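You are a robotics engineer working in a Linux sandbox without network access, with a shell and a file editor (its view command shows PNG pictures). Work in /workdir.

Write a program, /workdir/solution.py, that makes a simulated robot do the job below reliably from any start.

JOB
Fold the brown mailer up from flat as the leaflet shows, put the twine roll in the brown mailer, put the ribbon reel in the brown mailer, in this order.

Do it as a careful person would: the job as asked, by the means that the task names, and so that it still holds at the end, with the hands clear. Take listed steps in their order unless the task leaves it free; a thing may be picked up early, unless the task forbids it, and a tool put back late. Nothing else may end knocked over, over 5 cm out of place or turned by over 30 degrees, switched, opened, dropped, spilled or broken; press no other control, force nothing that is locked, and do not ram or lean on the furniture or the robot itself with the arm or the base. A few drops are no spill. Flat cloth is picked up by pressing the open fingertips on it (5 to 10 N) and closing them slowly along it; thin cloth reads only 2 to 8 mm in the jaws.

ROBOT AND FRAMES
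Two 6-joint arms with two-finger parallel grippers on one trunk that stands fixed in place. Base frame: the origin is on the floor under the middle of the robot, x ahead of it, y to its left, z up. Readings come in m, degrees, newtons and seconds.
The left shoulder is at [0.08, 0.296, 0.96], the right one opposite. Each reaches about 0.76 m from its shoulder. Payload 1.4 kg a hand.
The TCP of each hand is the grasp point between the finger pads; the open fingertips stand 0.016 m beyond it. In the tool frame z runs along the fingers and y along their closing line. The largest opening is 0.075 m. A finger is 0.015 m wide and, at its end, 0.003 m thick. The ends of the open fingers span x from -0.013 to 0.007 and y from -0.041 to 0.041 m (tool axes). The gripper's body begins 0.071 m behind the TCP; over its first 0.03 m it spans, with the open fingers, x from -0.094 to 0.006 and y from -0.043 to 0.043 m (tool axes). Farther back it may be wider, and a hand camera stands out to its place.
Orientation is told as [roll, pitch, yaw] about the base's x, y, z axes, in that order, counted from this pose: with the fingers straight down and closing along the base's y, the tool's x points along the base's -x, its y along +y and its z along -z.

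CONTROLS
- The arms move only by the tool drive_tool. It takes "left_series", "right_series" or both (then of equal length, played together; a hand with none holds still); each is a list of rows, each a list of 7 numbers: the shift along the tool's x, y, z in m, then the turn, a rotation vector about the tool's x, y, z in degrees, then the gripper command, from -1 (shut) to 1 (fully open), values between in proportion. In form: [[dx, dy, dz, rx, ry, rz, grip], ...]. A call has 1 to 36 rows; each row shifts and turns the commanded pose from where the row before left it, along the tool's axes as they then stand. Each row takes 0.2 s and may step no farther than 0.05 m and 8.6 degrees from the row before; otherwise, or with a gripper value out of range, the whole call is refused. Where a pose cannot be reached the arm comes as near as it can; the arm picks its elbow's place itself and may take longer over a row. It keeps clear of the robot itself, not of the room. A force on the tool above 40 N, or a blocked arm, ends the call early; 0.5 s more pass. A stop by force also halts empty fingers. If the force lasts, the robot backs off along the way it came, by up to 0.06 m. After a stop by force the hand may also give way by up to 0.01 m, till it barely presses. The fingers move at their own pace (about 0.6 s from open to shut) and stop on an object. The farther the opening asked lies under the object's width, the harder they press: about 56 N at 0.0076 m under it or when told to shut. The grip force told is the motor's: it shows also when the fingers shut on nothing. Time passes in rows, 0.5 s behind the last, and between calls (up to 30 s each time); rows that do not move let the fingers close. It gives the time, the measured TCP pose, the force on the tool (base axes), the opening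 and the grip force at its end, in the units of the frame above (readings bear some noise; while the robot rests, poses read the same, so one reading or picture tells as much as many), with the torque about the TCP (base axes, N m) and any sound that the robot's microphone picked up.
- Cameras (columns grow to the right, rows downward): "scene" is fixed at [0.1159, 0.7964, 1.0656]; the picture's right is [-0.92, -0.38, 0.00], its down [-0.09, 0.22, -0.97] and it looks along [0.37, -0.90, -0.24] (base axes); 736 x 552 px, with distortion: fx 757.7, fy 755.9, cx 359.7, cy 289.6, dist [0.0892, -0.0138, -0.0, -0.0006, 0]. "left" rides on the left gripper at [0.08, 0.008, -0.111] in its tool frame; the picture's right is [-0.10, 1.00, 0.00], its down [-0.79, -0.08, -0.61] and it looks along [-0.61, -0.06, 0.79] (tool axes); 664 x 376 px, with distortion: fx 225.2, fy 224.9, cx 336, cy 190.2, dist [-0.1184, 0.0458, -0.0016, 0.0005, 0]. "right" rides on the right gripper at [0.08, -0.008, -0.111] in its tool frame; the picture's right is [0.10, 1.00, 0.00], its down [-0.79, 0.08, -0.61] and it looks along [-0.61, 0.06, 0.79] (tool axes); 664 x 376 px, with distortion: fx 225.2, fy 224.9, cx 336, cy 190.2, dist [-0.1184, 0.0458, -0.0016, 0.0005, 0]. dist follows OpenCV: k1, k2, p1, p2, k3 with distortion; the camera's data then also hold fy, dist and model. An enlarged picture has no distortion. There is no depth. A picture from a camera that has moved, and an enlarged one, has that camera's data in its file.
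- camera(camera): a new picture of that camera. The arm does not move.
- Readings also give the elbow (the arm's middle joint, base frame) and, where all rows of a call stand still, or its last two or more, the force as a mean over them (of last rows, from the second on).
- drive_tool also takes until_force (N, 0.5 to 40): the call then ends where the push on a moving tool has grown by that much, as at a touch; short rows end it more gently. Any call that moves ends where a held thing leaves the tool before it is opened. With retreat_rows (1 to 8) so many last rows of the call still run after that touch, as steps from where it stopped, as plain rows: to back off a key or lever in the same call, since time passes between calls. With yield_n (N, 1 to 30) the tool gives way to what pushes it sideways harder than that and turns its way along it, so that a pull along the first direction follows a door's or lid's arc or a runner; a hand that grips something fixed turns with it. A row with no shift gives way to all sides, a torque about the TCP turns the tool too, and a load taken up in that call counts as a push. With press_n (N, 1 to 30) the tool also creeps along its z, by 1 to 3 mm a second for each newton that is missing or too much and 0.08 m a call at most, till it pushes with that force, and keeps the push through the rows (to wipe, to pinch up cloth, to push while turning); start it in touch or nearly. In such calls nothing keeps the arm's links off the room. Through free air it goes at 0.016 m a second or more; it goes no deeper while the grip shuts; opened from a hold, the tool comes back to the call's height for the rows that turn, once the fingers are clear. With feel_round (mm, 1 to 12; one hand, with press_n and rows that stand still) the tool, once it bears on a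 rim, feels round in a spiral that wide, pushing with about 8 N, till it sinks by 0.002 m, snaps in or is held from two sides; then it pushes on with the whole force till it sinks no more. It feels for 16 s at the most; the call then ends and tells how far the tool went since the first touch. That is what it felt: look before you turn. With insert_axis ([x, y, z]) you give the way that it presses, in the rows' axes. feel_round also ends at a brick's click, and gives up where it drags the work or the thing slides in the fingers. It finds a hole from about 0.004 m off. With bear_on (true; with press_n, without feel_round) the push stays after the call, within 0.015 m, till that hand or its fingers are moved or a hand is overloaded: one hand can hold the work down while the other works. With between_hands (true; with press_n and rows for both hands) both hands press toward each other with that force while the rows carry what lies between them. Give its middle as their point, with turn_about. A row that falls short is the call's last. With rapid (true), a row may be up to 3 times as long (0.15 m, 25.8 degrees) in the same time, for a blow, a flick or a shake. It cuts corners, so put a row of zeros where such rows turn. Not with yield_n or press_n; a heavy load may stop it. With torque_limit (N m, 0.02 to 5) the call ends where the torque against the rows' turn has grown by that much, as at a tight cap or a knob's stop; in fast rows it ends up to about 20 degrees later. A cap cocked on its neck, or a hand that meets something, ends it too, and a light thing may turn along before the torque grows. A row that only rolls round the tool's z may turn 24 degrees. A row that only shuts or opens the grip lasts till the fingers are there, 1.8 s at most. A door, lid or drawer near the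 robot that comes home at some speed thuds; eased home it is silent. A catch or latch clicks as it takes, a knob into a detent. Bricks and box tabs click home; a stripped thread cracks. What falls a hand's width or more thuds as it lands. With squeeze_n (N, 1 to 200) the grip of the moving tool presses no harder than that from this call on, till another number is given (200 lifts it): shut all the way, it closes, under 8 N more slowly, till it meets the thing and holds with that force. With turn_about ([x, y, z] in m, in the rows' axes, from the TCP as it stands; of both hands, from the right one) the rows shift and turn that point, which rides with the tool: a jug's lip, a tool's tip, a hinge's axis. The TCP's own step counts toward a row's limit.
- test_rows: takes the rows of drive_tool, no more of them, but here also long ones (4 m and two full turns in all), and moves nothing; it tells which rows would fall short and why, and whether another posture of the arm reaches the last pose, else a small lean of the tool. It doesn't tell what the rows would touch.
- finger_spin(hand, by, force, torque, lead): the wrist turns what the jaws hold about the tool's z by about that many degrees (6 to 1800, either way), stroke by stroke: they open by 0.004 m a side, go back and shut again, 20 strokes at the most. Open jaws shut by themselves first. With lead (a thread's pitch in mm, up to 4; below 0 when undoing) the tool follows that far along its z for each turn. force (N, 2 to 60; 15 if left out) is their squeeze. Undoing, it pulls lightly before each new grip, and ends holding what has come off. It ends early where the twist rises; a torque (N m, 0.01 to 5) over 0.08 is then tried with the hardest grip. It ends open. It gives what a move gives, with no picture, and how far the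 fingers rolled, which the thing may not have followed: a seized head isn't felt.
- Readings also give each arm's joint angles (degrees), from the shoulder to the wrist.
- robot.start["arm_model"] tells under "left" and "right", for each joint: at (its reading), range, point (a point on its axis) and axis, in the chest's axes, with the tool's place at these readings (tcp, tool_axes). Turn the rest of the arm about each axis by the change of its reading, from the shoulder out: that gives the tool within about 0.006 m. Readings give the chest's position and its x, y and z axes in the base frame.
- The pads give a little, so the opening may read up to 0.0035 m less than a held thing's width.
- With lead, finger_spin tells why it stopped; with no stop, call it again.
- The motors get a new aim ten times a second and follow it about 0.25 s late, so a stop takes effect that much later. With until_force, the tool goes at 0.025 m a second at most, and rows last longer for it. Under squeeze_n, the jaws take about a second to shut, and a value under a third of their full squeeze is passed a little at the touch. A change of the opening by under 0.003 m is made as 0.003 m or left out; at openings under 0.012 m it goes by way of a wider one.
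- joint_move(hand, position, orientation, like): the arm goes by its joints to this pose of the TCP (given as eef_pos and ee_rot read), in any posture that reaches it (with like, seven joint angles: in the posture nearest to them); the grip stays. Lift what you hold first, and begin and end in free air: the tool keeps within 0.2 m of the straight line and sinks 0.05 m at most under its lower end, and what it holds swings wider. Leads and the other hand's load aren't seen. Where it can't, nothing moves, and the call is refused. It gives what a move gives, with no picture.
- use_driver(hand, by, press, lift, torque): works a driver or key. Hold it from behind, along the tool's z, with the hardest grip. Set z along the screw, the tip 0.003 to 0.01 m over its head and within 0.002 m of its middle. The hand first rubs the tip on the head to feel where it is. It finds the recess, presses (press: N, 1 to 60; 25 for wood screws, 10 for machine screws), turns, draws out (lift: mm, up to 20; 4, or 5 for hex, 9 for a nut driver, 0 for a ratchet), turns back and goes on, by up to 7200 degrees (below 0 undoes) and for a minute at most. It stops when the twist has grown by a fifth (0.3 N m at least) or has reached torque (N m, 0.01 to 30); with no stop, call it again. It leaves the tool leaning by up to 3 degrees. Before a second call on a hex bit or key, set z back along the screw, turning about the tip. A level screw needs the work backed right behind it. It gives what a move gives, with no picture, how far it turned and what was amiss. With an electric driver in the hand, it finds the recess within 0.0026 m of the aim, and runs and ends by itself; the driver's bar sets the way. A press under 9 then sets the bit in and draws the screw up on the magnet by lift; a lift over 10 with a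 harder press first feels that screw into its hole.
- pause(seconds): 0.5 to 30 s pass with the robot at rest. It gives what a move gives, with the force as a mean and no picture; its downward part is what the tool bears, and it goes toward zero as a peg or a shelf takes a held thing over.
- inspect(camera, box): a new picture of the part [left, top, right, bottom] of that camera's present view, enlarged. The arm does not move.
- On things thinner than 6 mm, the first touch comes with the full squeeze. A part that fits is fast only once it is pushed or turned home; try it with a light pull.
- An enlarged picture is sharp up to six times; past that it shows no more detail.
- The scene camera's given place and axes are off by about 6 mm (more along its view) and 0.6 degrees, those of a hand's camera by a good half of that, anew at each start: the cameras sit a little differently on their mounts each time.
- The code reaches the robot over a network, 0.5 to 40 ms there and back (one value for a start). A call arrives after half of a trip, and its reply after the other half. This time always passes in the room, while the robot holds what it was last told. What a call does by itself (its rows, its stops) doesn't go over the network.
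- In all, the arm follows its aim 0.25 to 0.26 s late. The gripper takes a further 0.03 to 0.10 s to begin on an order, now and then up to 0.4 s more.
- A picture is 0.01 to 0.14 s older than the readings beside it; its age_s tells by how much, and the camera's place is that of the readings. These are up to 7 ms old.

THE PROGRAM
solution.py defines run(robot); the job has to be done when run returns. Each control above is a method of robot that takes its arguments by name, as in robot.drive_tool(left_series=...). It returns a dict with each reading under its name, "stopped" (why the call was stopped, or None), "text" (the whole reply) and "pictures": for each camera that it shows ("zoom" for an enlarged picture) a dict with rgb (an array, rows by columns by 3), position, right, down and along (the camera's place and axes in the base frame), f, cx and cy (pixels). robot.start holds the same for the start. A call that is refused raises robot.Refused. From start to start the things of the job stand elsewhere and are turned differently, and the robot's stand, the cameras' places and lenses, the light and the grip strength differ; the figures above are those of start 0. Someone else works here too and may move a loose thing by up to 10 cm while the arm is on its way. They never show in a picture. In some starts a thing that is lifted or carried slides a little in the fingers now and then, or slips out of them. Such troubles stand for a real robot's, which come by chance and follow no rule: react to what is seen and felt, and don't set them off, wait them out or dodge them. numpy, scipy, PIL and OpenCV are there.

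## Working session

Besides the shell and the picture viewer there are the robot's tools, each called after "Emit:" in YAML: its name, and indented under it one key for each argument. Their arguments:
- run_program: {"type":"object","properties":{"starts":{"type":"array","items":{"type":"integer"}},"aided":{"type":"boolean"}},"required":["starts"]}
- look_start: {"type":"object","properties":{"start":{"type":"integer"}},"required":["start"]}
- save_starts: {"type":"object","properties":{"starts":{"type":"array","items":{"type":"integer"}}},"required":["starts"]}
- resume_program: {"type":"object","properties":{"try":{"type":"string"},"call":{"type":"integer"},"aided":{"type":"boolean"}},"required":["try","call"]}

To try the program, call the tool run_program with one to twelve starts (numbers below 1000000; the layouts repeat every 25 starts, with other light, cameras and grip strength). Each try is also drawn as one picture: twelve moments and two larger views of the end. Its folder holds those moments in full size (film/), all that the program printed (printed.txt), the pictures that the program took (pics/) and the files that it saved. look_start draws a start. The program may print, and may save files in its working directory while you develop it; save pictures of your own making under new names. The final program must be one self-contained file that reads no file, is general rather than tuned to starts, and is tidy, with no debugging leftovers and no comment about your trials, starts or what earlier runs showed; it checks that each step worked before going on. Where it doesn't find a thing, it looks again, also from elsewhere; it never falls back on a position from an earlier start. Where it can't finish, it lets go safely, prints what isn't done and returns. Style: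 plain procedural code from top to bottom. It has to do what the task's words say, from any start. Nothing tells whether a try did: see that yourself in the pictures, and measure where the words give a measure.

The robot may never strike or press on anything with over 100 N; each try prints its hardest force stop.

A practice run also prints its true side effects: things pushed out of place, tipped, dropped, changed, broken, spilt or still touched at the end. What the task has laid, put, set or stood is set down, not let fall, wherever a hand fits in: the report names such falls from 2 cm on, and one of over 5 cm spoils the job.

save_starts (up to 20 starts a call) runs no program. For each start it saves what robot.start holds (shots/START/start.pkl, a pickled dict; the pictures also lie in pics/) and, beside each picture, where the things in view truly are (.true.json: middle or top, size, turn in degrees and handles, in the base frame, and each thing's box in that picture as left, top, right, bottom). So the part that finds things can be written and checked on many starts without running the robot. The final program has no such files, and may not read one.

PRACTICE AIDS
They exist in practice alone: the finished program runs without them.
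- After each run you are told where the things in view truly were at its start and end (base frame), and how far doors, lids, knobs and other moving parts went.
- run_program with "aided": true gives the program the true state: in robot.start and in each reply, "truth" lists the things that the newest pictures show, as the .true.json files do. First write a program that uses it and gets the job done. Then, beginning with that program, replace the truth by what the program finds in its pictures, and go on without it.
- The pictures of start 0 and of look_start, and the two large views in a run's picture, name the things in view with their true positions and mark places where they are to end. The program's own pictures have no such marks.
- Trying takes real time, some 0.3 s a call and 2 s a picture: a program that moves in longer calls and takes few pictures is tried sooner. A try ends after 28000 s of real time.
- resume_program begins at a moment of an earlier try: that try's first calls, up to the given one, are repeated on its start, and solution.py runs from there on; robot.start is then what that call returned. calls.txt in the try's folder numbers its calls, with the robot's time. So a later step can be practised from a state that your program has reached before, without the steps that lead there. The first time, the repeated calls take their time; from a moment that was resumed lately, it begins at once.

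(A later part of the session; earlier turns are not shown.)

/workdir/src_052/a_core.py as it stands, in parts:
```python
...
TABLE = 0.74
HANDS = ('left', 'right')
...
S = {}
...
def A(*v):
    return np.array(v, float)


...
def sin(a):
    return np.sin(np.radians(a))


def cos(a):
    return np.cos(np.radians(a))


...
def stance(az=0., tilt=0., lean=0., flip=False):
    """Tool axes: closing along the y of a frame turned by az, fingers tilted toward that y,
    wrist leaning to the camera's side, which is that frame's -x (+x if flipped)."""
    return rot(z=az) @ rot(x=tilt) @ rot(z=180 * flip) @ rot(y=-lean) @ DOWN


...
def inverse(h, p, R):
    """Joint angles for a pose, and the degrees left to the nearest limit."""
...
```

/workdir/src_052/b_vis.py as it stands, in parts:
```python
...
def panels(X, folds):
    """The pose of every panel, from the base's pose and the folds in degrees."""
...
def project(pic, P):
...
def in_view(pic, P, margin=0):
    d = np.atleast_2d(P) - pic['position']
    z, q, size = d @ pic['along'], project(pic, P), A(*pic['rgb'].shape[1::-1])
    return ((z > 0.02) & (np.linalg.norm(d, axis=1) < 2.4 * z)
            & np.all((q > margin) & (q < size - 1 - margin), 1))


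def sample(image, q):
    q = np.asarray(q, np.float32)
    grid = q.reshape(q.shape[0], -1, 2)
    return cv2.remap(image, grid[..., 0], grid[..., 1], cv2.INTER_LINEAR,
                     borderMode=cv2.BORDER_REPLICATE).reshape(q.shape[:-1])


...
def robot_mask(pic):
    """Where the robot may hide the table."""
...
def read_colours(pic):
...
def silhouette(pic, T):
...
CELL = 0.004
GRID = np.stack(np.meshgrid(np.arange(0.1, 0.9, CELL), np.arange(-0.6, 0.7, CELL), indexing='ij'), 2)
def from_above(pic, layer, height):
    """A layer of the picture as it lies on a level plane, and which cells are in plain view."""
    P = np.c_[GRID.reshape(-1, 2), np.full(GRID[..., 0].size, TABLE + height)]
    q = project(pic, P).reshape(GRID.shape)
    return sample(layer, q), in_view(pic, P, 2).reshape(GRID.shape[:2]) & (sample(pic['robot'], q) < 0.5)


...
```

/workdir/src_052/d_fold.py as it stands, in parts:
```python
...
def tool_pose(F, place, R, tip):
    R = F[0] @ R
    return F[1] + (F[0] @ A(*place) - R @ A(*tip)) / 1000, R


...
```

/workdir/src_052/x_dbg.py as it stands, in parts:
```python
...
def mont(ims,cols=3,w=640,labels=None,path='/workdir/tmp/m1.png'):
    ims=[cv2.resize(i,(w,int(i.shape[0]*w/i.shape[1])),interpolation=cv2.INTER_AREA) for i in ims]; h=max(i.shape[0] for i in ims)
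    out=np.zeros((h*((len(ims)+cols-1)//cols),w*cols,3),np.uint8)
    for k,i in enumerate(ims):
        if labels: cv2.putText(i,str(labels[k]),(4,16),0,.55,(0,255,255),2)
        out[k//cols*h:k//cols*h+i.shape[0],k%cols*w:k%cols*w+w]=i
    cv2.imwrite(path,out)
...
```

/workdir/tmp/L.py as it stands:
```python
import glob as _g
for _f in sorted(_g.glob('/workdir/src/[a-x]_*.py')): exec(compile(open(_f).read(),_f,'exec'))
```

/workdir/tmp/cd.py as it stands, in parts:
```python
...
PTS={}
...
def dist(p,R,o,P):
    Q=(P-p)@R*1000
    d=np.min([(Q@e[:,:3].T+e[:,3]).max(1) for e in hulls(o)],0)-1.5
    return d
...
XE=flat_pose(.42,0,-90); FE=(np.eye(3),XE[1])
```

```bash
cd /workdir && git init -q . 2>/dev/null; cat > src/c_find.py <<'EOF'


# ---------------------------------------------------------------- the table and the two things

THINGS = {'twine roll': (0.025, 0.038), 'ribbon reel': (0.027, 0.020)}


def ramp(v, low, high):
    return np.clip((v - low) / (high - low), 0, 1)


def table_light(pic):
    """How bright the bare table is in this picture."""
    (red, seen), (yellow, _), (light, _) = (from_above(pic, pic[k], 0) for k in ('red', 'yellow', 'light'))
    bare = seen & (np.abs(red + 0.05) < 0.05) & (np.abs(yellow + 0.025) < 0.06)
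    bare &= (np.abs(GRID[..., 0] - 0.5) < 0.2) & (np.abs(GRID[..., 1]) < 0.35)
    return np.median(light[bare]) if bare.sum() > 100 else np.median(pic['light'])


def likeness(pics, name, places, gap):
    """From 0 to 1, how much the pictures look as if the thing stood at each of the places."""
    radius, height = THINGS[name]
    rim, lift = A(*[(cos(a), sin(a), 0) for a in range(0, 360, 20)]), A(0, 0, height)
    foot = np.c_[places, np.full(len(places), TABLE)][:, None]
    sums = np.zeros((4, len(places)))
    for pic in pics:
        level = foot + lift * (np.sum((pic['position'] - foot) * rim, 2) < radius)[..., None]
        points = np.stack([level + (radius - gap) * rim, level + (radius + gap) * rim,
                           foot + lift + 0.6 * radius * rim], 1)
        q = project(pic, points.reshape(-1, 3)).reshape(*points.shape[:3], 2)
        seen = in_view(pic, points.reshape(-1, 3), 2).reshape(q.shape[:3]) & (sample(pic['covered'], q) < 0.5)
        red, yellow, light = (sample(pic[k], q) for k in ('red', 'yellow', 'bright'))
        ground = ramp(red[:, 1], 0.08, 0.03) * ramp(light[:, 1], 1.7, 1.45)
        if name == 'twine roll':
            top = ramp(red + yellow, 0.08, 0.22) * ramp(red, 0.33, 0.25) * ramp(red, 0, 0.05)
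            body = np.maximum(top, ramp(red, -0.15, -0.25))
        else:
            top = ramp(light, 1.15, 1.4) * ramp(red + yellow, -0.03, 0.03) * ramp(red + yellow, 0.3, 0.2)
            body = np.maximum(top, ramp(red, 0.08, 0.2))
        edge = seen[:, 0] & seen[:, 1]
        sums += [np.mean(v, 1) for v in (edge * body[:, 0] * ground, edge, seen[:, 2] * top[:, 2], seen[:, 2])]
    return sums[0] / np.maximum(sums[1], 0.7) * sums[2] / np.maximum(sums[3], 0.7)


def prepare(pic):
    mailer = silhouette(pic, panels(S['X'], S['folds']))
    pic['covered'] = np.maximum(pic['robot'], cv2.dilate(mailer, np.ones((7, 7))))
    pic['bright'] = pic['light'] / np.float32(table_light(pic))
    return pic


def spot(pics, name, near=None, within=0.15):
    """Where the thing stands on the table, or None."""
    places = GRID[::2, ::2].reshape(-1, 2)
    places = places[(np.abs(places[:, 0] - 0.48) < 0.3) & (np.abs(places[:, 1]) < 0.56)]
    if near is not None:
        places = places[np.linalg.norm(places - near, axis=1) < within]
    coarse = likeness(pics, name, places, 0.008)
    steps = np.arange(-0.012, 0.0121, 0.001)
    around = places[np.argmax(coarse)] + np.stack(np.meshgrid(steps, steps), 2).reshape(-1, 2)
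    fine = likeness(pics, name, around, 0.004)
    S['spotted'] = coarse.max(), fine.max(), coarse[np.linalg.norm(places - around[312], axis=1) > 0.05].max()  # DEV
    if coarse.max() < 0.45:
        return None
    return np.average(around, 0, np.maximum(fine - 0.85 * fine.max(), 0) + 1e-9)


def area(shapes):
    """The cells of the grid under these outlines."""
    mask = np.zeros(GRID.shape[:2], np.uint8)
    for shape in shapes:
        cv2.fillPoly(mask, [np.round((shape[:, 1::-1] - GRID[0, 0, ::-1]) / CELL * 8).astype(np.int32)], 1, shift=3)
    return mask > 0


def distance_to(cells):
    return cv2.distanceTransform((~cells).astype(np.uint8), cv2.DIST_L2, 5) * CELL


def survey(pics):
    """Find the table's edges and the leaflet that stands at its back."""
    layers = []
    for pic in pics:
        plain = from_above(pic, pic['covered'], 0)
        layers.append([np.where(plain[1] & (plain[0] < 0.5), from_above(pic, pic[k], 0)[0], np.inf)
                       for k in ('red', 'yellow', 'bright')])
    layers = np.sort(layers, 0)
    count = np.isfinite(layers).sum(0)
    red, yellow, light = np.take_along_axis(layers, (np.maximum(count - 1, 0) // 2)[None], 0)[0]
    x, y = GRID[:, 0, 0], GRID[0, :, 1]
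    seen = count[0] > 0
    for place in S['at'].values():
        seen &= np.linalg.norm(GRID - place, axis=2) > 0.06
    other = seen & ((np.abs(red + 0.05) > 0.1) | (np.abs(yellow + 0.025) > 0.1))

    def share(cells, rows, columns, axis):
        return cells[rows][:, columns].sum(axis) / np.maximum(seen[rows][:, columns].sum(axis), 6)

    every = slice(None)
    near = x[(x < 0.45) & (share(other | (count[0] == 0), every, np.abs(y) < 0.25, 1) > 0.6)].max(initial=0.2)
    left = y[(y > 0.2) & (share(other, np.abs(x - near - 0.2) < 0.15, every, 0) > 0.7)].min(initial=0.6)
    floor = share(seen & (red > 0.3), np.abs(x - near - 0.05) < 0.04, every, 0)
    right = y[(y < -0.15) & (floor > 0.5)].max(initial=left - 0.7)
    white = seen & (light > 1.4) & (red + yellow > 0) & (GRID[..., 0] > near + 0.3) & (y > right) & (y < left)
    white = cv2.morphologyEx(white.astype(np.uint8), cv2.MORPH_OPEN, np.ones((2, 6))) > 0
    S['leaflet'] = np.maximum.accumulate(white, 0)
    S['edges'] = near, x[white.any(1)].min(initial=near + 0.4), right, left
EOF
cat > tmp/v8.py <<'EOF'
exec(open('tmp/L.py').read())
import glob,json,sys,time
def load(f):
    pic,X,folds,D=pickle.load(open(f,'rb')); S.update(D); read_colours(pic); pic['robot']=robot_mask(pic); return prepare(pic)
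for s in (0,2,4,11,12,16,17,18,21,23,24):
    items,(Q,d)=pickle.load(open(f'runs/053_start{s}/items.pkl','rb'))
    P={k:load(f'runs/053_start{s}/v{k:03d}.pkl') for k in range(1,9)}
    out=[]; S['at']={}
    for name,sets in (('twine roll',((2,4),(2,3,4,5,6),(6,),(7,),(8,))),('ribbon reel',((2,4),(2,3,4,5,6),(6,),(8,),(7,)))):
        c=(Q@items[name]+d)[:2]; S['at'][name]=c; out=[]
        for ks in sets:
            t=time.time(); p=spot([P[k] for k in ks],name); t=time.time()-t
            out.append(f"{'-' if p is None else np.round((p-c)*1000).astype(int).tolist()} {S['spotted'][0]:.2f}/{S['spotted'][1]:.2f}/{S['spotted'][2]:.2f}")
        print(s,name[0],' | '.join(out))
    survey([P[k] for k in (2,3,4,5)]); print('    edges',np.round(S['edges'],3))
EOF
python3 tmp/v8.py
```

```text
0 t [-1, 2] 0.62/0.82/0.44 | [0, 3] 0.69/0.79/0.50 | [-177, -135] 0.50/0.38/0.37 | [-2, 3] 0.81/0.89/0.41 | - 0.08/0.04/0.04
0 r [-6, 2] 0.93/0.66/0.58 | [-4, 3] 0.82/0.56/0.67 | [-3, 1] 0.94/0.91/0.51 | [-5, -2] 0.90/0.92/0.25 | [-6, 11] 0.63/0.52/0.59
    edges [ 0.45  0.75 -0.22  0.48]
2 t [-8, 4] 0.86/0.86/0.27 | [-8, 3] 0.65/0.62/0.21 | [-2, -2] 0.88/0.52/0.33 | [-12, 1] 1.00/0.61/0.29 | - 0.06/0.06/0.05
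2 r [3, -1] 0.74/0.80/0.56 | [3, 0] 0.75/0.82/0.70 | [3, 0] 0.80/0.86/0.70 | [-1, -1] 0.83/0.81/0.57 | [378, 532] 0.68/0.63/0.36
    edges [ 0.45  0.75 -0.41  0.29]
4 t [-27, -26] 0.77/0.45/0.29 | - 0.29/0.24/0.26 | [-10, 4] 0.77/0.56/0.26 | [-3, 3] 0.88/0.92/0.16 | - 0.15/0.10/0.11
4 r [192, 721] 0.67/0.65/0.66 | [-174, 673] 0.57/0.56/0.54 | [0, 1] 1.00/0.98/0.27 | [-4, -1] 0.83/0.88/0.41 | - 0.39/0.39/0.30
    edges [ 0.45  0.75 -0.28  0.42]
11 t [-1, 4] 0.98/0.91/0.33 | [-1, 3] 0.91/0.81/0.23 | [1, 1] 0.94/0.81/0.24 | [-8, 0] 0.83/0.68/0.37 | - 0.18/0.20/0.17
11 r [1, 0] 0.61/0.54/0.51 | [0, 1] 0.66/0.59/0.52 | [-1, 2] 0.75/0.73/0.59 | [-2, 1] 0.77/0.75/0.75 | [352, 541] 0.62/0.58/0.38
    edges [ 0.45  0.75 -0.34  0.36]
12 t [-24, -42] 0.71/0.68/0.33 | [-21, -42] 0.58/0.43/0.18 | [-5, -12] 0.79/0.71/0.37 | [1, 0] 0.76/0.78/0.14 | - 0.06/0.07/0.04
12 r [-243, 613] 0.67/0.65/0.48 | [-241, 612] 0.72/0.71/0.50 | [-2, 4] 0.87/0.93/0.25 | [-5, -1] 0.88/0.88/0.44 | - 0.37/0.38/0.32
    edges [ 0.45  0.75 -0.22  0.48]
16 t [3, 2] 1.00/1.00/0.36 | [3, 2] 1.00/1.00/0.20 | - 0.29/0.19/0.23 | [-1, 4] 1.00/0.78/0.24 | - 0.36/0.33/0.17
16 r [-154, 725] 0.77/0.80/0.53 | [-154, 725] 0.77/0.80/0.58 | [1, 1] 0.86/0.75/0.40 | [-7, -3] 0.85/0.78/0.48 | [-154, 716] 0.46/0.46/0.37
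    edges [ 0.45  0.75 -0.26  0.44]
17 t [-5, -1] 0.89/0.76/0.33 | [-6, 0] 0.94/0.69/0.30 | [-8, 2] 0.98/0.58/0.25 | [-8, 2] 0.94/0.65/0.22 | - 0.07/0.03/0.07
17 r [178, 536] 0.60/0.54/0.49 | [2, 0] 0.55/0.44/0.42 | [3, 1] 0.90/0.90/0.54 | [2, -3] 0.94/0.86/0.45 | [232, 542] 0.63/0.61/0.44
    edges [ 0.45  0.75 -0.22  0.48]
18 t [-3, -1] 0.94/0.70/0.32 | [-1, 0] 0.94/0.65/0.42 | [-3, 6] 1.00/0.55/0.42 | [-4, 2] 1.00/0.73/0.25 | - 0.33/0.34/0.13
18 r [-8, 1] 0.65/0.43/0.56 | [-211, 660] 0.90/0.91/0.62 | [0, 1] 0.99/0.92/0.76 | [-2, 1] 1.00/0.91/0.48 | [251, 414] 0.53/0.40/0.42
    edges [ 0.45  0.75 -0.2   0.5 ]
21 t - 0.43/0.34/0.25 | [-9, 7] 0.58/0.47/0.17 | [-11, 7] 0.72/0.54/0.21 | [-14, 4] 0.92/0.61/0.32 | - 0.18/0.15/0.17
21 r [184, -83] 0.71/0.53/0.59 | [2, -2] 0.60/0.50/0.48 | [6, 4] 0.65/0.47/0.57 | [388, 507] 0.77/0.75/0.70 | [409, 508] 0.67/0.61/0.42
    edges [ 0.45  0.75 -0.36  0.34]
23 t [-8, 5] 0.99/0.92/0.32 | [-7, 6] 0.86/0.76/0.61 | [-5, 8] 0.76/0.55/0.61 | [-13, 2] 1.00/0.64/0.35 | - 0.28/0.28/0.27
23 r [2, -1] 0.74/0.62/0.54 | [2, -2] 0.92/0.85/0.37 | [2, -3] 0.93/0.88/0.53 | [0, -1] 0.93/0.84/0.55 | [340, 563] 0.70/0.72/0.45
    edges [ 0.45  0.75 -0.32  0.38]
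24 t [-6, -2] 0.95/1.00/0.27 | [-4, -1] 0.72/0.61/0.58 | [-4, 11] 0.69/0.50/0.58 | [-14, -2] 1.00/0.67/0.24 | - 0.09/0.12/0.06
24 r - 0.45/0.35/0.42 | [-1, 0] 0.52/0.44/0.36 | [2, 0] 0.90/0.75/0.44 | [-1, 0] 0.86/0.88/0.39 | [-251, 706] 0.77/0.80/0.65
    edges [ 0.45  0.75 -0.26  0.44]
```

```bash
cd /workdir && cat > tmp/v9.py <<'EOF'
exec(open('tmp/L.py').read())
def load(f):
    pic,X,folds,D=pickle.load(open(f,'rb')); S.update(D); read_colours(pic); pic['robot']=robot_mask(pic); return prepare(pic)
ims=[]
for s,k,name in ((2,7,0),(21,7,0),(24,7,0),(21,2,0),(4,2,0),(21,8,1),(24,4,1),(17,4,1)):
    name=list(THINGS)[name]; R,H=THINGS[name]
    items,(Q,d)=pickle.load(open(f'runs/053_start{s}/items.pkl','rb')); pic=load(f'runs/053_start{s}/v{k:03d}.pkl')
    c=Q@items[name]+d; c[2]=TABLE; q=project(pic,c+A(0,0,H/2))[0].astype(int); k=3
    for layer in (pic['rgb'][...,::-1],pic['warm']*400+60,pic['bright']*110,pic['red']*500+100):
        im=np.clip(layer,0,255).astype(np.uint8); im=im if im.ndim==3 else np.dstack([im]*3)
        im=cv2.resize(np.pad(im,((45,45),(45,45),(0,0)))[q[1]:q[1]+90,q[0]:q[0]+90],None,fx=k,fy=k)
        for z in (0,H):
            for p in project(pic,c+A(*[(R*cos(a),R*sin(a),z) for a in range(0,360,15)])): cv2.circle(im,tuple(((p-q+45+.5)*k).astype(int).tolist()),1,(0,0,255),-1)
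        ims.append(im)
    print(s,table_light(pic))
mont(ims,8,230)
EOF
python3 tmp/v9.py
```

```text
2 87.52556
21 93.81549
24 93.084946
21 112.23872
4 92.51742
21 109.13503
24 82.38544
17 108.39542
```

View /workdir/tmp/m1.png

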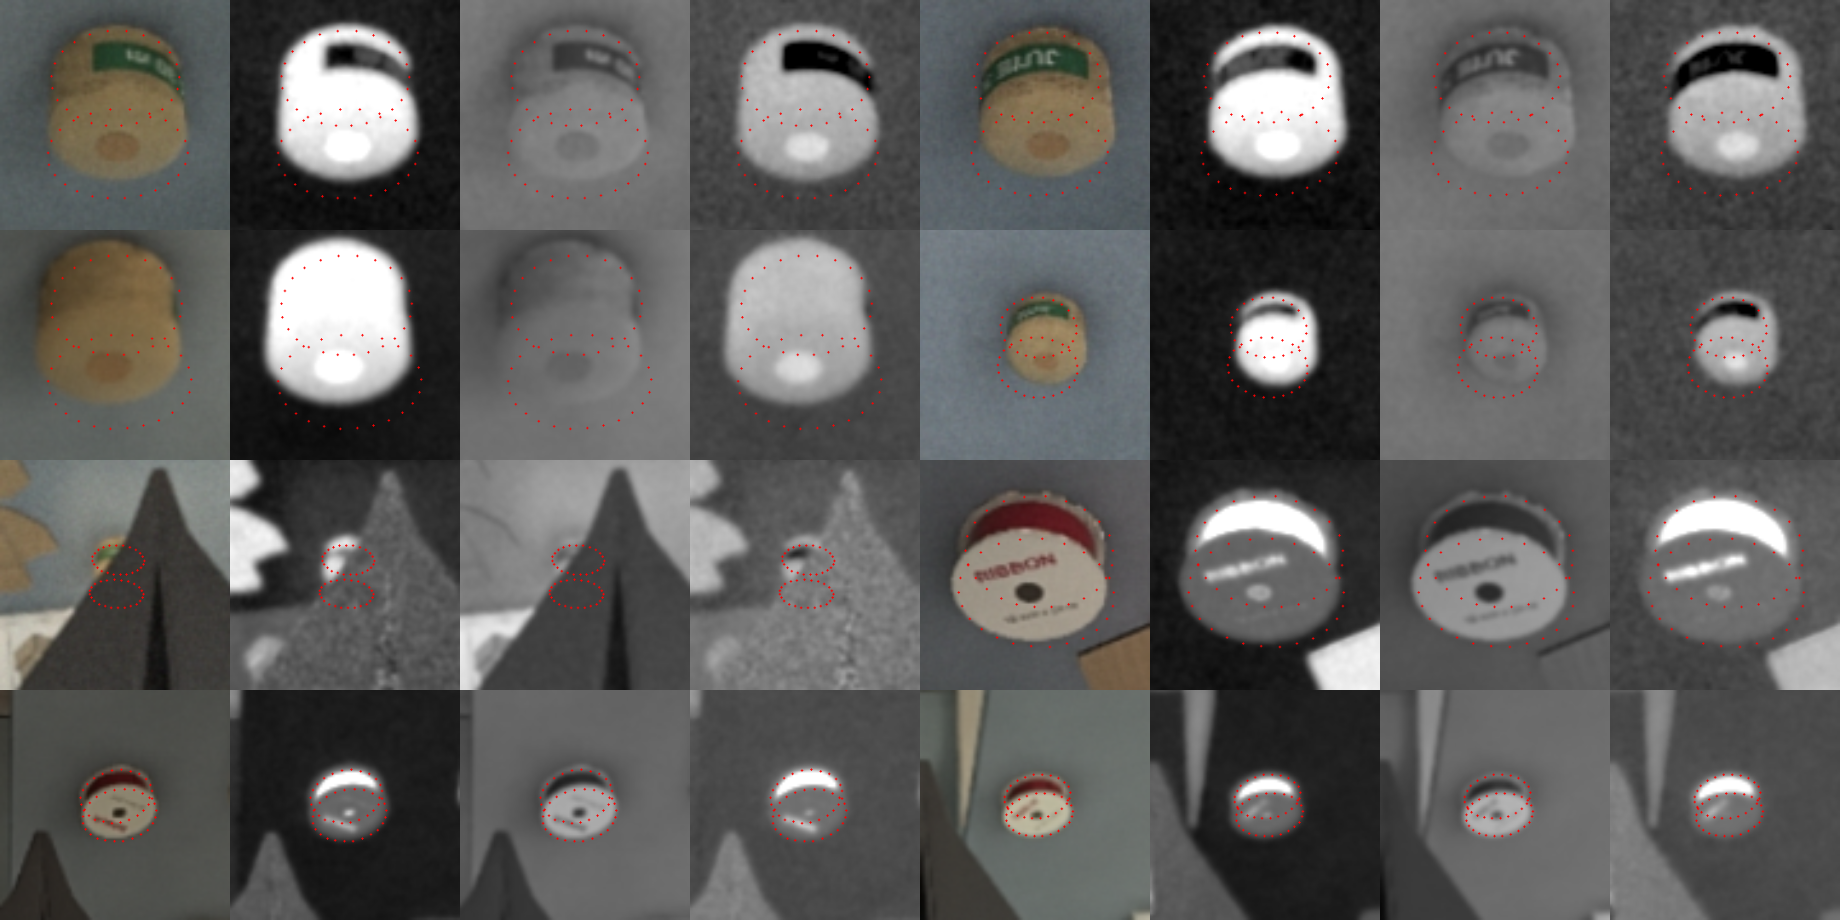

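```bash
cd /workdir && python3 - <<'EOF'
s=open('src/c_find.py').read()
a=s.index('def likeness'); b=s.index('def prepare')
s=s[:a]+'''def likeness(pics, name, places, gap):
    """From 0 to 1, how much the pictures look as if the thing stood at each of the places."""
    radius, height, rounding = THINGS[name]
    rim = A(*[(cos(a), sin(a), 0) for a in range(0, 360, 20)])
    foot = np.c_[places, np.full(len(places), TABLE)][:, None]
    sums = np.zeros((4, len(places)))
    for pic in pics:
        behind = np.sum((pic['position'] - foot) * rim, 2) < radius
        level = foot + A(0, 0, 1) * np.where(behind, height - rounding, rounding)[..., None]
        points = np.stack([level + (radius - gap) * rim, level + (radius + gap) * rim,
                           foot + A(0, 0, height) + 0.45 * radius * rim], 1)
        q = project(pic, points.reshape(-1, 3)).reshape(*points.shape[:3], 2)
        seen = in_view(pic, points.reshape(-1, 3), 2).reshape(q.shape[:3]) & (sample(pic['covered'], q) < 0.5)
        red, yellow, light = (sample(pic[k], q).transpose(1, 0, 2) for k in ('red', 'yellow', 'light'))
        light = np.log(light + 3)
        contrast = np.sqrt((red[0] - red[1]) ** 2 + (yellow[0] - yellow[1]) ** 2 + 0.04 * (light[0] - light[1]) ** 2)
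        outline = ramp(contrast, 0.03, 0.1) * ramp(red[1], 0.04, 0) * ramp(yellow[1], 0.25, 0.18)
        if name == 'twine roll':
            top = ramp(red[2] + yellow[2], 0.15, 0.27) * ramp(red[2], 0.35, 0.28) * ramp(red[2], 0.03, 0.08)
        else:
            top = ramp(light[2] - np.median(light[1], 1)[:, None], -0.05, 0.15) * ramp(red[2], -0.025, 0)
            top *= ramp(yellow[2], 0.2, 0.15) * ramp(yellow[2], 0, 0.035)
        edge, face = seen[:, 0] & seen[:, 1], seen[:, 2]
        sums += [np.mean(v, 1) for v in (edge * outline, edge, face * top, face)]
    return sums[0] / np.maximum(sums[1], 0.75) * sums[2] / np.maximum(sums[3], 0.75)


'''+s[b:]
s=s.replace("(0.025, 0.038), 'ribbon reel': (0.027, 0.020)}","(0.025, 0.038, 0.005), 'ribbon reel': (0.027, 0.020, 0)}")
s=s.replace("share(other | (count[0] == 0), every, np.abs(y) < 0.25, 1)","share(other, every, np.abs(y) < 0.25, 1)")
open('src/c_find.py','w').write(s)
EOF
python3 tmp/v8.py
```

```text
0 t [0, 2] 1.00/1.00/0.57 | [1, 3] 1.00/1.00/0.55 | - 0.36/0.29/0.30 | [-1, 3] 1.00/1.00/0.44 | - 0.27/0.20/0.24
0 r [-7, 3] 0.93/0.75/0.36 | [-5, 4] 0.89/0.70/0.37 | [-5, 1] 1.00/0.97/0.52 | [-6, -2] 1.00/1.00/0.16 | [-5, 11] 0.59/0.57/0.18
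    edges [ 0.3   0.7  -0.22  0.48]
2 t [-8, 4] 1.00/1.00/0.40 | [-4, 1] 0.88/0.73/0.35 | [-3, -7] 0.85/0.71/0.50 | [-7, 1] 1.00/1.00/0.58 | - 0.18/0.05/0.16
2 r [1, -1] 1.00/1.00/0.45 | [2, -1] 0.98/1.00/0.37 | [2, -1] 1.00/1.00/0.35 | [-3, -1] 1.00/1.00/0.33 | - 0.41/0.25/0.26
    edges [ 0.2  0.6 -0.4  0.3]
4 t [-28, -23] 0.64/0.44/0.43 | - 0.40/0.38/0.36 | [-11, 4] 0.79/0.67/0.27 | [-2, 3] 0.99/0.96/0.46 | - 0.14/0.11/0.13
4 r - 0.44/0.35/0.39 | [-7, 0] 0.48/0.35/0.40 | [-1, 3] 1.00/0.98/0.62 | [-5, -1] 1.00/1.00/0.31 | - 0.45/0.38/0.10
    edges [ 0.34  0.74 -0.28  0.42]
11 t [-1, 3] 1.00/1.00/0.37 | [1, 2] 1.00/0.98/0.27 | [1, 0] 1.00/1.00/0.36 | [-3, 1] 1.00/1.00/0.40 | - 0.19/0.07/0.14
11 r [0, -1] 1.00/1.00/0.43 | [-1, 0] 1.00/0.99/0.41 | [-2, 1] 1.00/0.99/0.57 | [-3, 0] 1.00/1.00/0.35 | - 0.42/0.24/0.27
    edges [ 0.2   0.6  -0.34  0.36]
12 t - 0.44/0.40/0.39 | [-13, -28] 0.48/0.41/0.32 | [-3, -8] 0.91/0.65/0.40 | [2, 2] 1.00/1.00/0.44 | - 0.32/0.26/0.32
12 r [-13, -1] 0.61/0.51/0.39 | [-7, 4] 0.66/0.46/0.45 | [-3, 2] 1.00/1.00/0.27 | [-6, -2] 1.00/1.00/0.37 | - 0.24/0.38/0.19
    edges [ 0.3   0.7  -0.23  0.47]
16 t [4, 3] 1.00/0.98/0.48 | [5, 3] 1.00/0.97/0.39 | - 0.42/0.33/0.40 | [1, 4] 0.98/1.00/0.42 | - 0.43/0.26/0.31
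16 r [-6, 3] 0.73/0.51/0.42 | [-4, 1] 0.79/0.53/0.29 | [-1, 3] 1.00/1.00/0.51 | [-8, -3] 1.00/1.00/0.40 | - 0.23/0.17/0.17
    edges [ 0.24  0.64 -0.26  0.44]
17 t [-4, 0] 1.00/1.00/0.42 | [-4, 0] 1.00/0.92/0.37 | [-5, 0] 1.00/0.83/0.39 | [-5, 2] 1.00/1.00/0.36 | - 0.27/0.13/0.24
17 r [-3, 4] 0.70/0.47/0.55 | [0, 1] 0.74/0.51/0.45 | [1, 4] 1.00/0.90/0.49 | [1, -2] 1.00/1.00/0.37 | - 0.34/0.19/0.26
    edges [ 0.25  0.65 -0.22  0.48]
18 t [-2, 0] 1.00/1.00/0.40 | [-1, 1] 1.00/0.92/0.31 | [0, 1] 1.00/0.84/0.41 | [-2, 2] 1.00/1.00/0.39 | [172, -471] 0.56/0.31/0.36
18 r [-9, 1] 0.75/0.58/0.36 | [-4, 8] 0.74/0.54/0.43 | [-2, 4] 1.00/0.90/0.47 | [-4, 0] 1.00/1.00/0.44 | [240, 419] 0.55/0.34/0.23
    edges [ 0.2  0.6 -0.2  0.5]
21 t [-6, 6] 0.51/0.37/0.39 | [-6, 6] 0.71/0.57/0.32 | [-5, 0] 1.00/0.89/0.40 | [-7, 4] 1.00/1.00/0.37 | - 0.35/0.20/0.16
21 r [1, -2] 1.00/1.00/0.61 | [2, -1] 1.00/0.88/0.39 | [5, 1] 1.00/0.85/0.53 | [-3, -3] 1.00/1.00/0.44 | - 0.41/0.22/0.24
    edges [ 0.27  0.67 -0.36  0.34]
23 t [-8, 5] 1.00/0.95/0.43 | [-6, 5] 0.97/0.89/0.49 | [-3, 1] 0.96/0.87/0.49 | [-8, 2] 1.00/1.00/0.47 | - 0.28/0.19/0.26
23 r [3, -2] 0.65/0.66/0.42 | [1, -1] 0.99/0.93/0.58 | [0, -1] 1.00/0.89/0.58 | [-2, -2] 1.00/1.00/0.36 | [329, 564] 0.48/0.31/0.27
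    edges [ 0.2   0.6  -0.33  0.37]
24 t [-3, -1] 1.00/0.96/0.44 | [-2, 0] 0.96/0.83/0.46 | [-2, 4] 0.92/0.78/0.46 | [-11, -2] 1.00/1.00/0.49 | - 0.35/0.20/0.25
24 r [-5, 2] 0.81/0.55/0.39 | [-2, 1] 0.78/0.58/0.61 | [1, 4] 0.98/0.76/0.61 | [-2, -1] 1.00/1.00/0.37 | [-26, 44] 0.72/0.50/0.35
    edges [ 0.2   0.6  -0.26  0.44]
```

```bash
cd /workdir && cat > tmp/pl.py <<'EOF'
exec(open('tmp/cd.py').read())
import itertools
fo={'front':89,'back':90,'lid':0,'tuck':26}
for h in HANDS: fo.update({h+' outer':90,h+' top':81,h+' inner':99,h+' front ear':90,h+' back ear':90})
T=panels(XE,fo); G={'walls':[],'lid':[]}
for n,(Rn,t) in T.items():
    if n=='base': continue
    P=PTS[n]@Rn.T+t; G['lid' if n in('lid','tuck') or 'wing' in n else 'walls'].append(P[P[:,2]>TABLE+.018])
G={k:np.vstack(v) for k,v in G.items()}
print('inner wall at u',(PTS['right inner']@T['right inner'][0].T+T['right inner'][1])[:,1].max()*1000)
def test(h,name,u,v,az,lean,grip,other=None):
    r,H,_=THINGS[name]; R=stance(az,0,lean); o=2000*r+8; out={k:99 for k in G}; out['o']=99
    for dz in (0,25,50,75):
        p,_=tool_pose(FE,(v,-u,3+grip+dz),R,(-4,0,16))
        for k in G: out[k]=min(out[k],dist(p,R,o,G[k]).min())
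        if other is not None and dz==0:
            C=np.array([XE[1]+A(other[1]+25*cos(a),-other[0]+25*sin(a),z)/1000 for a in range(0,360,15) for z in (10,20,30,37)])
            out['o']=dist(p,R,o,C).min()+1.5
    return out,inverse(h,p,R)[1]
res=[]
for u,v,az,lean,grip in itertools.product((-30,-40,-48),(-14,-7,0,7),(0,-20,-45,-70,-90,20,45),(0,15,30),(20,)):
    o,m=test('left','twine roll',u,v,az,lean,grip); res.append((min(o['walls'],o['lid']),u,v,az,lean,grip,round(o['walls']),round(o['lid']),round(m)))
res.sort(reverse=True)
for u in (-30,-40,-48):
    print([tuple(round(x) for x in r) for r in res if r[1]==u][:4])
for tw in ((-40,-7),(-48,-7),(-40,7)):
    res=[]
    for u,v,az,lean in itertools.product((20,26,32,40),(-14,-7,0,7),(0,-20,20,45,90),(15,30,38)):
        o,m=test('right','ribbon reel',u,v,az,lean,6,tw); res.append((min(o.values()),u,v,az,lean,round(o['walls']),round(o['lid']),round(o['o']),round(m)))
    res.sort(reverse=True); print(tw,[tuple(round(x) for x in r) for r in res][:5])
EOF
time python3 tmp/pl.py
```

```text
inner wall at u -81.38495044989354
[(0, -30, -14, 0, 30, 20, 6, 0, 61), (-3, -30, -14, -90, 0, 20, -2, -3, 21), (-6, -30, -7, 0, 30, 20, 6, -6, 60), (-7, -30, -7, -90, 0, 20, 4, -7, 20)]
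[(-3, -40, -14, 0, 30, 20, -3, 0, 62), (-3, -40, -14, -90, 0, 20, -2, -3, 23), (-6, -40, -7, 0, 30, 20, -3, -6, 62), (-7, -40, -7, -90, 0, 20, 4, -7, 22)]
[(-3, -48, -14, -90, 0, 20, -2, -3, 24), (-6, -48, -14, 0, 30, 20, -6, 0, 63), (-6, -48, -7, -20, 30, 20, -6, -5, 65), (-6, -48, -7, 0, 30, 20, -6, -6, 62)]
(-40, -7) [(0, 26, -14, 0, 30, 0, 1, 2, 63), (0, 26, 0, 0, 38, 3, 1, 0, 62), (-1, 32, -14, 0, 30, -1, 1, 7, 64), (-1, 26, -7, 0, 30, 4, -1, 1, 63), (-1, 32, -7, 0, 30, -1, -1, 7, 64)]
(-48, -7) [(1, 26, 0, 0, 38, 3, 1, 8, 62), (1, 20, 0, 0, 38, 3, 1, 2, 62), (0, 26, -14, 0, 30, 0, 1, 9, 63), (0, 20, -14, 0, 30, 0, 1, 4, 62), (0, 20, -7, 0, 30, 6, 0, 3, 62)]
(-40, 7) [(1, 26, 0, 0, 38, 3, 1, 2, 62), (0, 26, -14, 0, 30, 0, 1, 5, 63), (0, 20, -14, 0, 30, 0, 1, 0, 62), (-1, 32, -14, 0, 30, -1, 1, 9, 64), (-1, 26, -7, 0, 30, 4, -1, 2, 63)]
real	0m29.391s
user	0m29.166s
sys	0m0.188s
```

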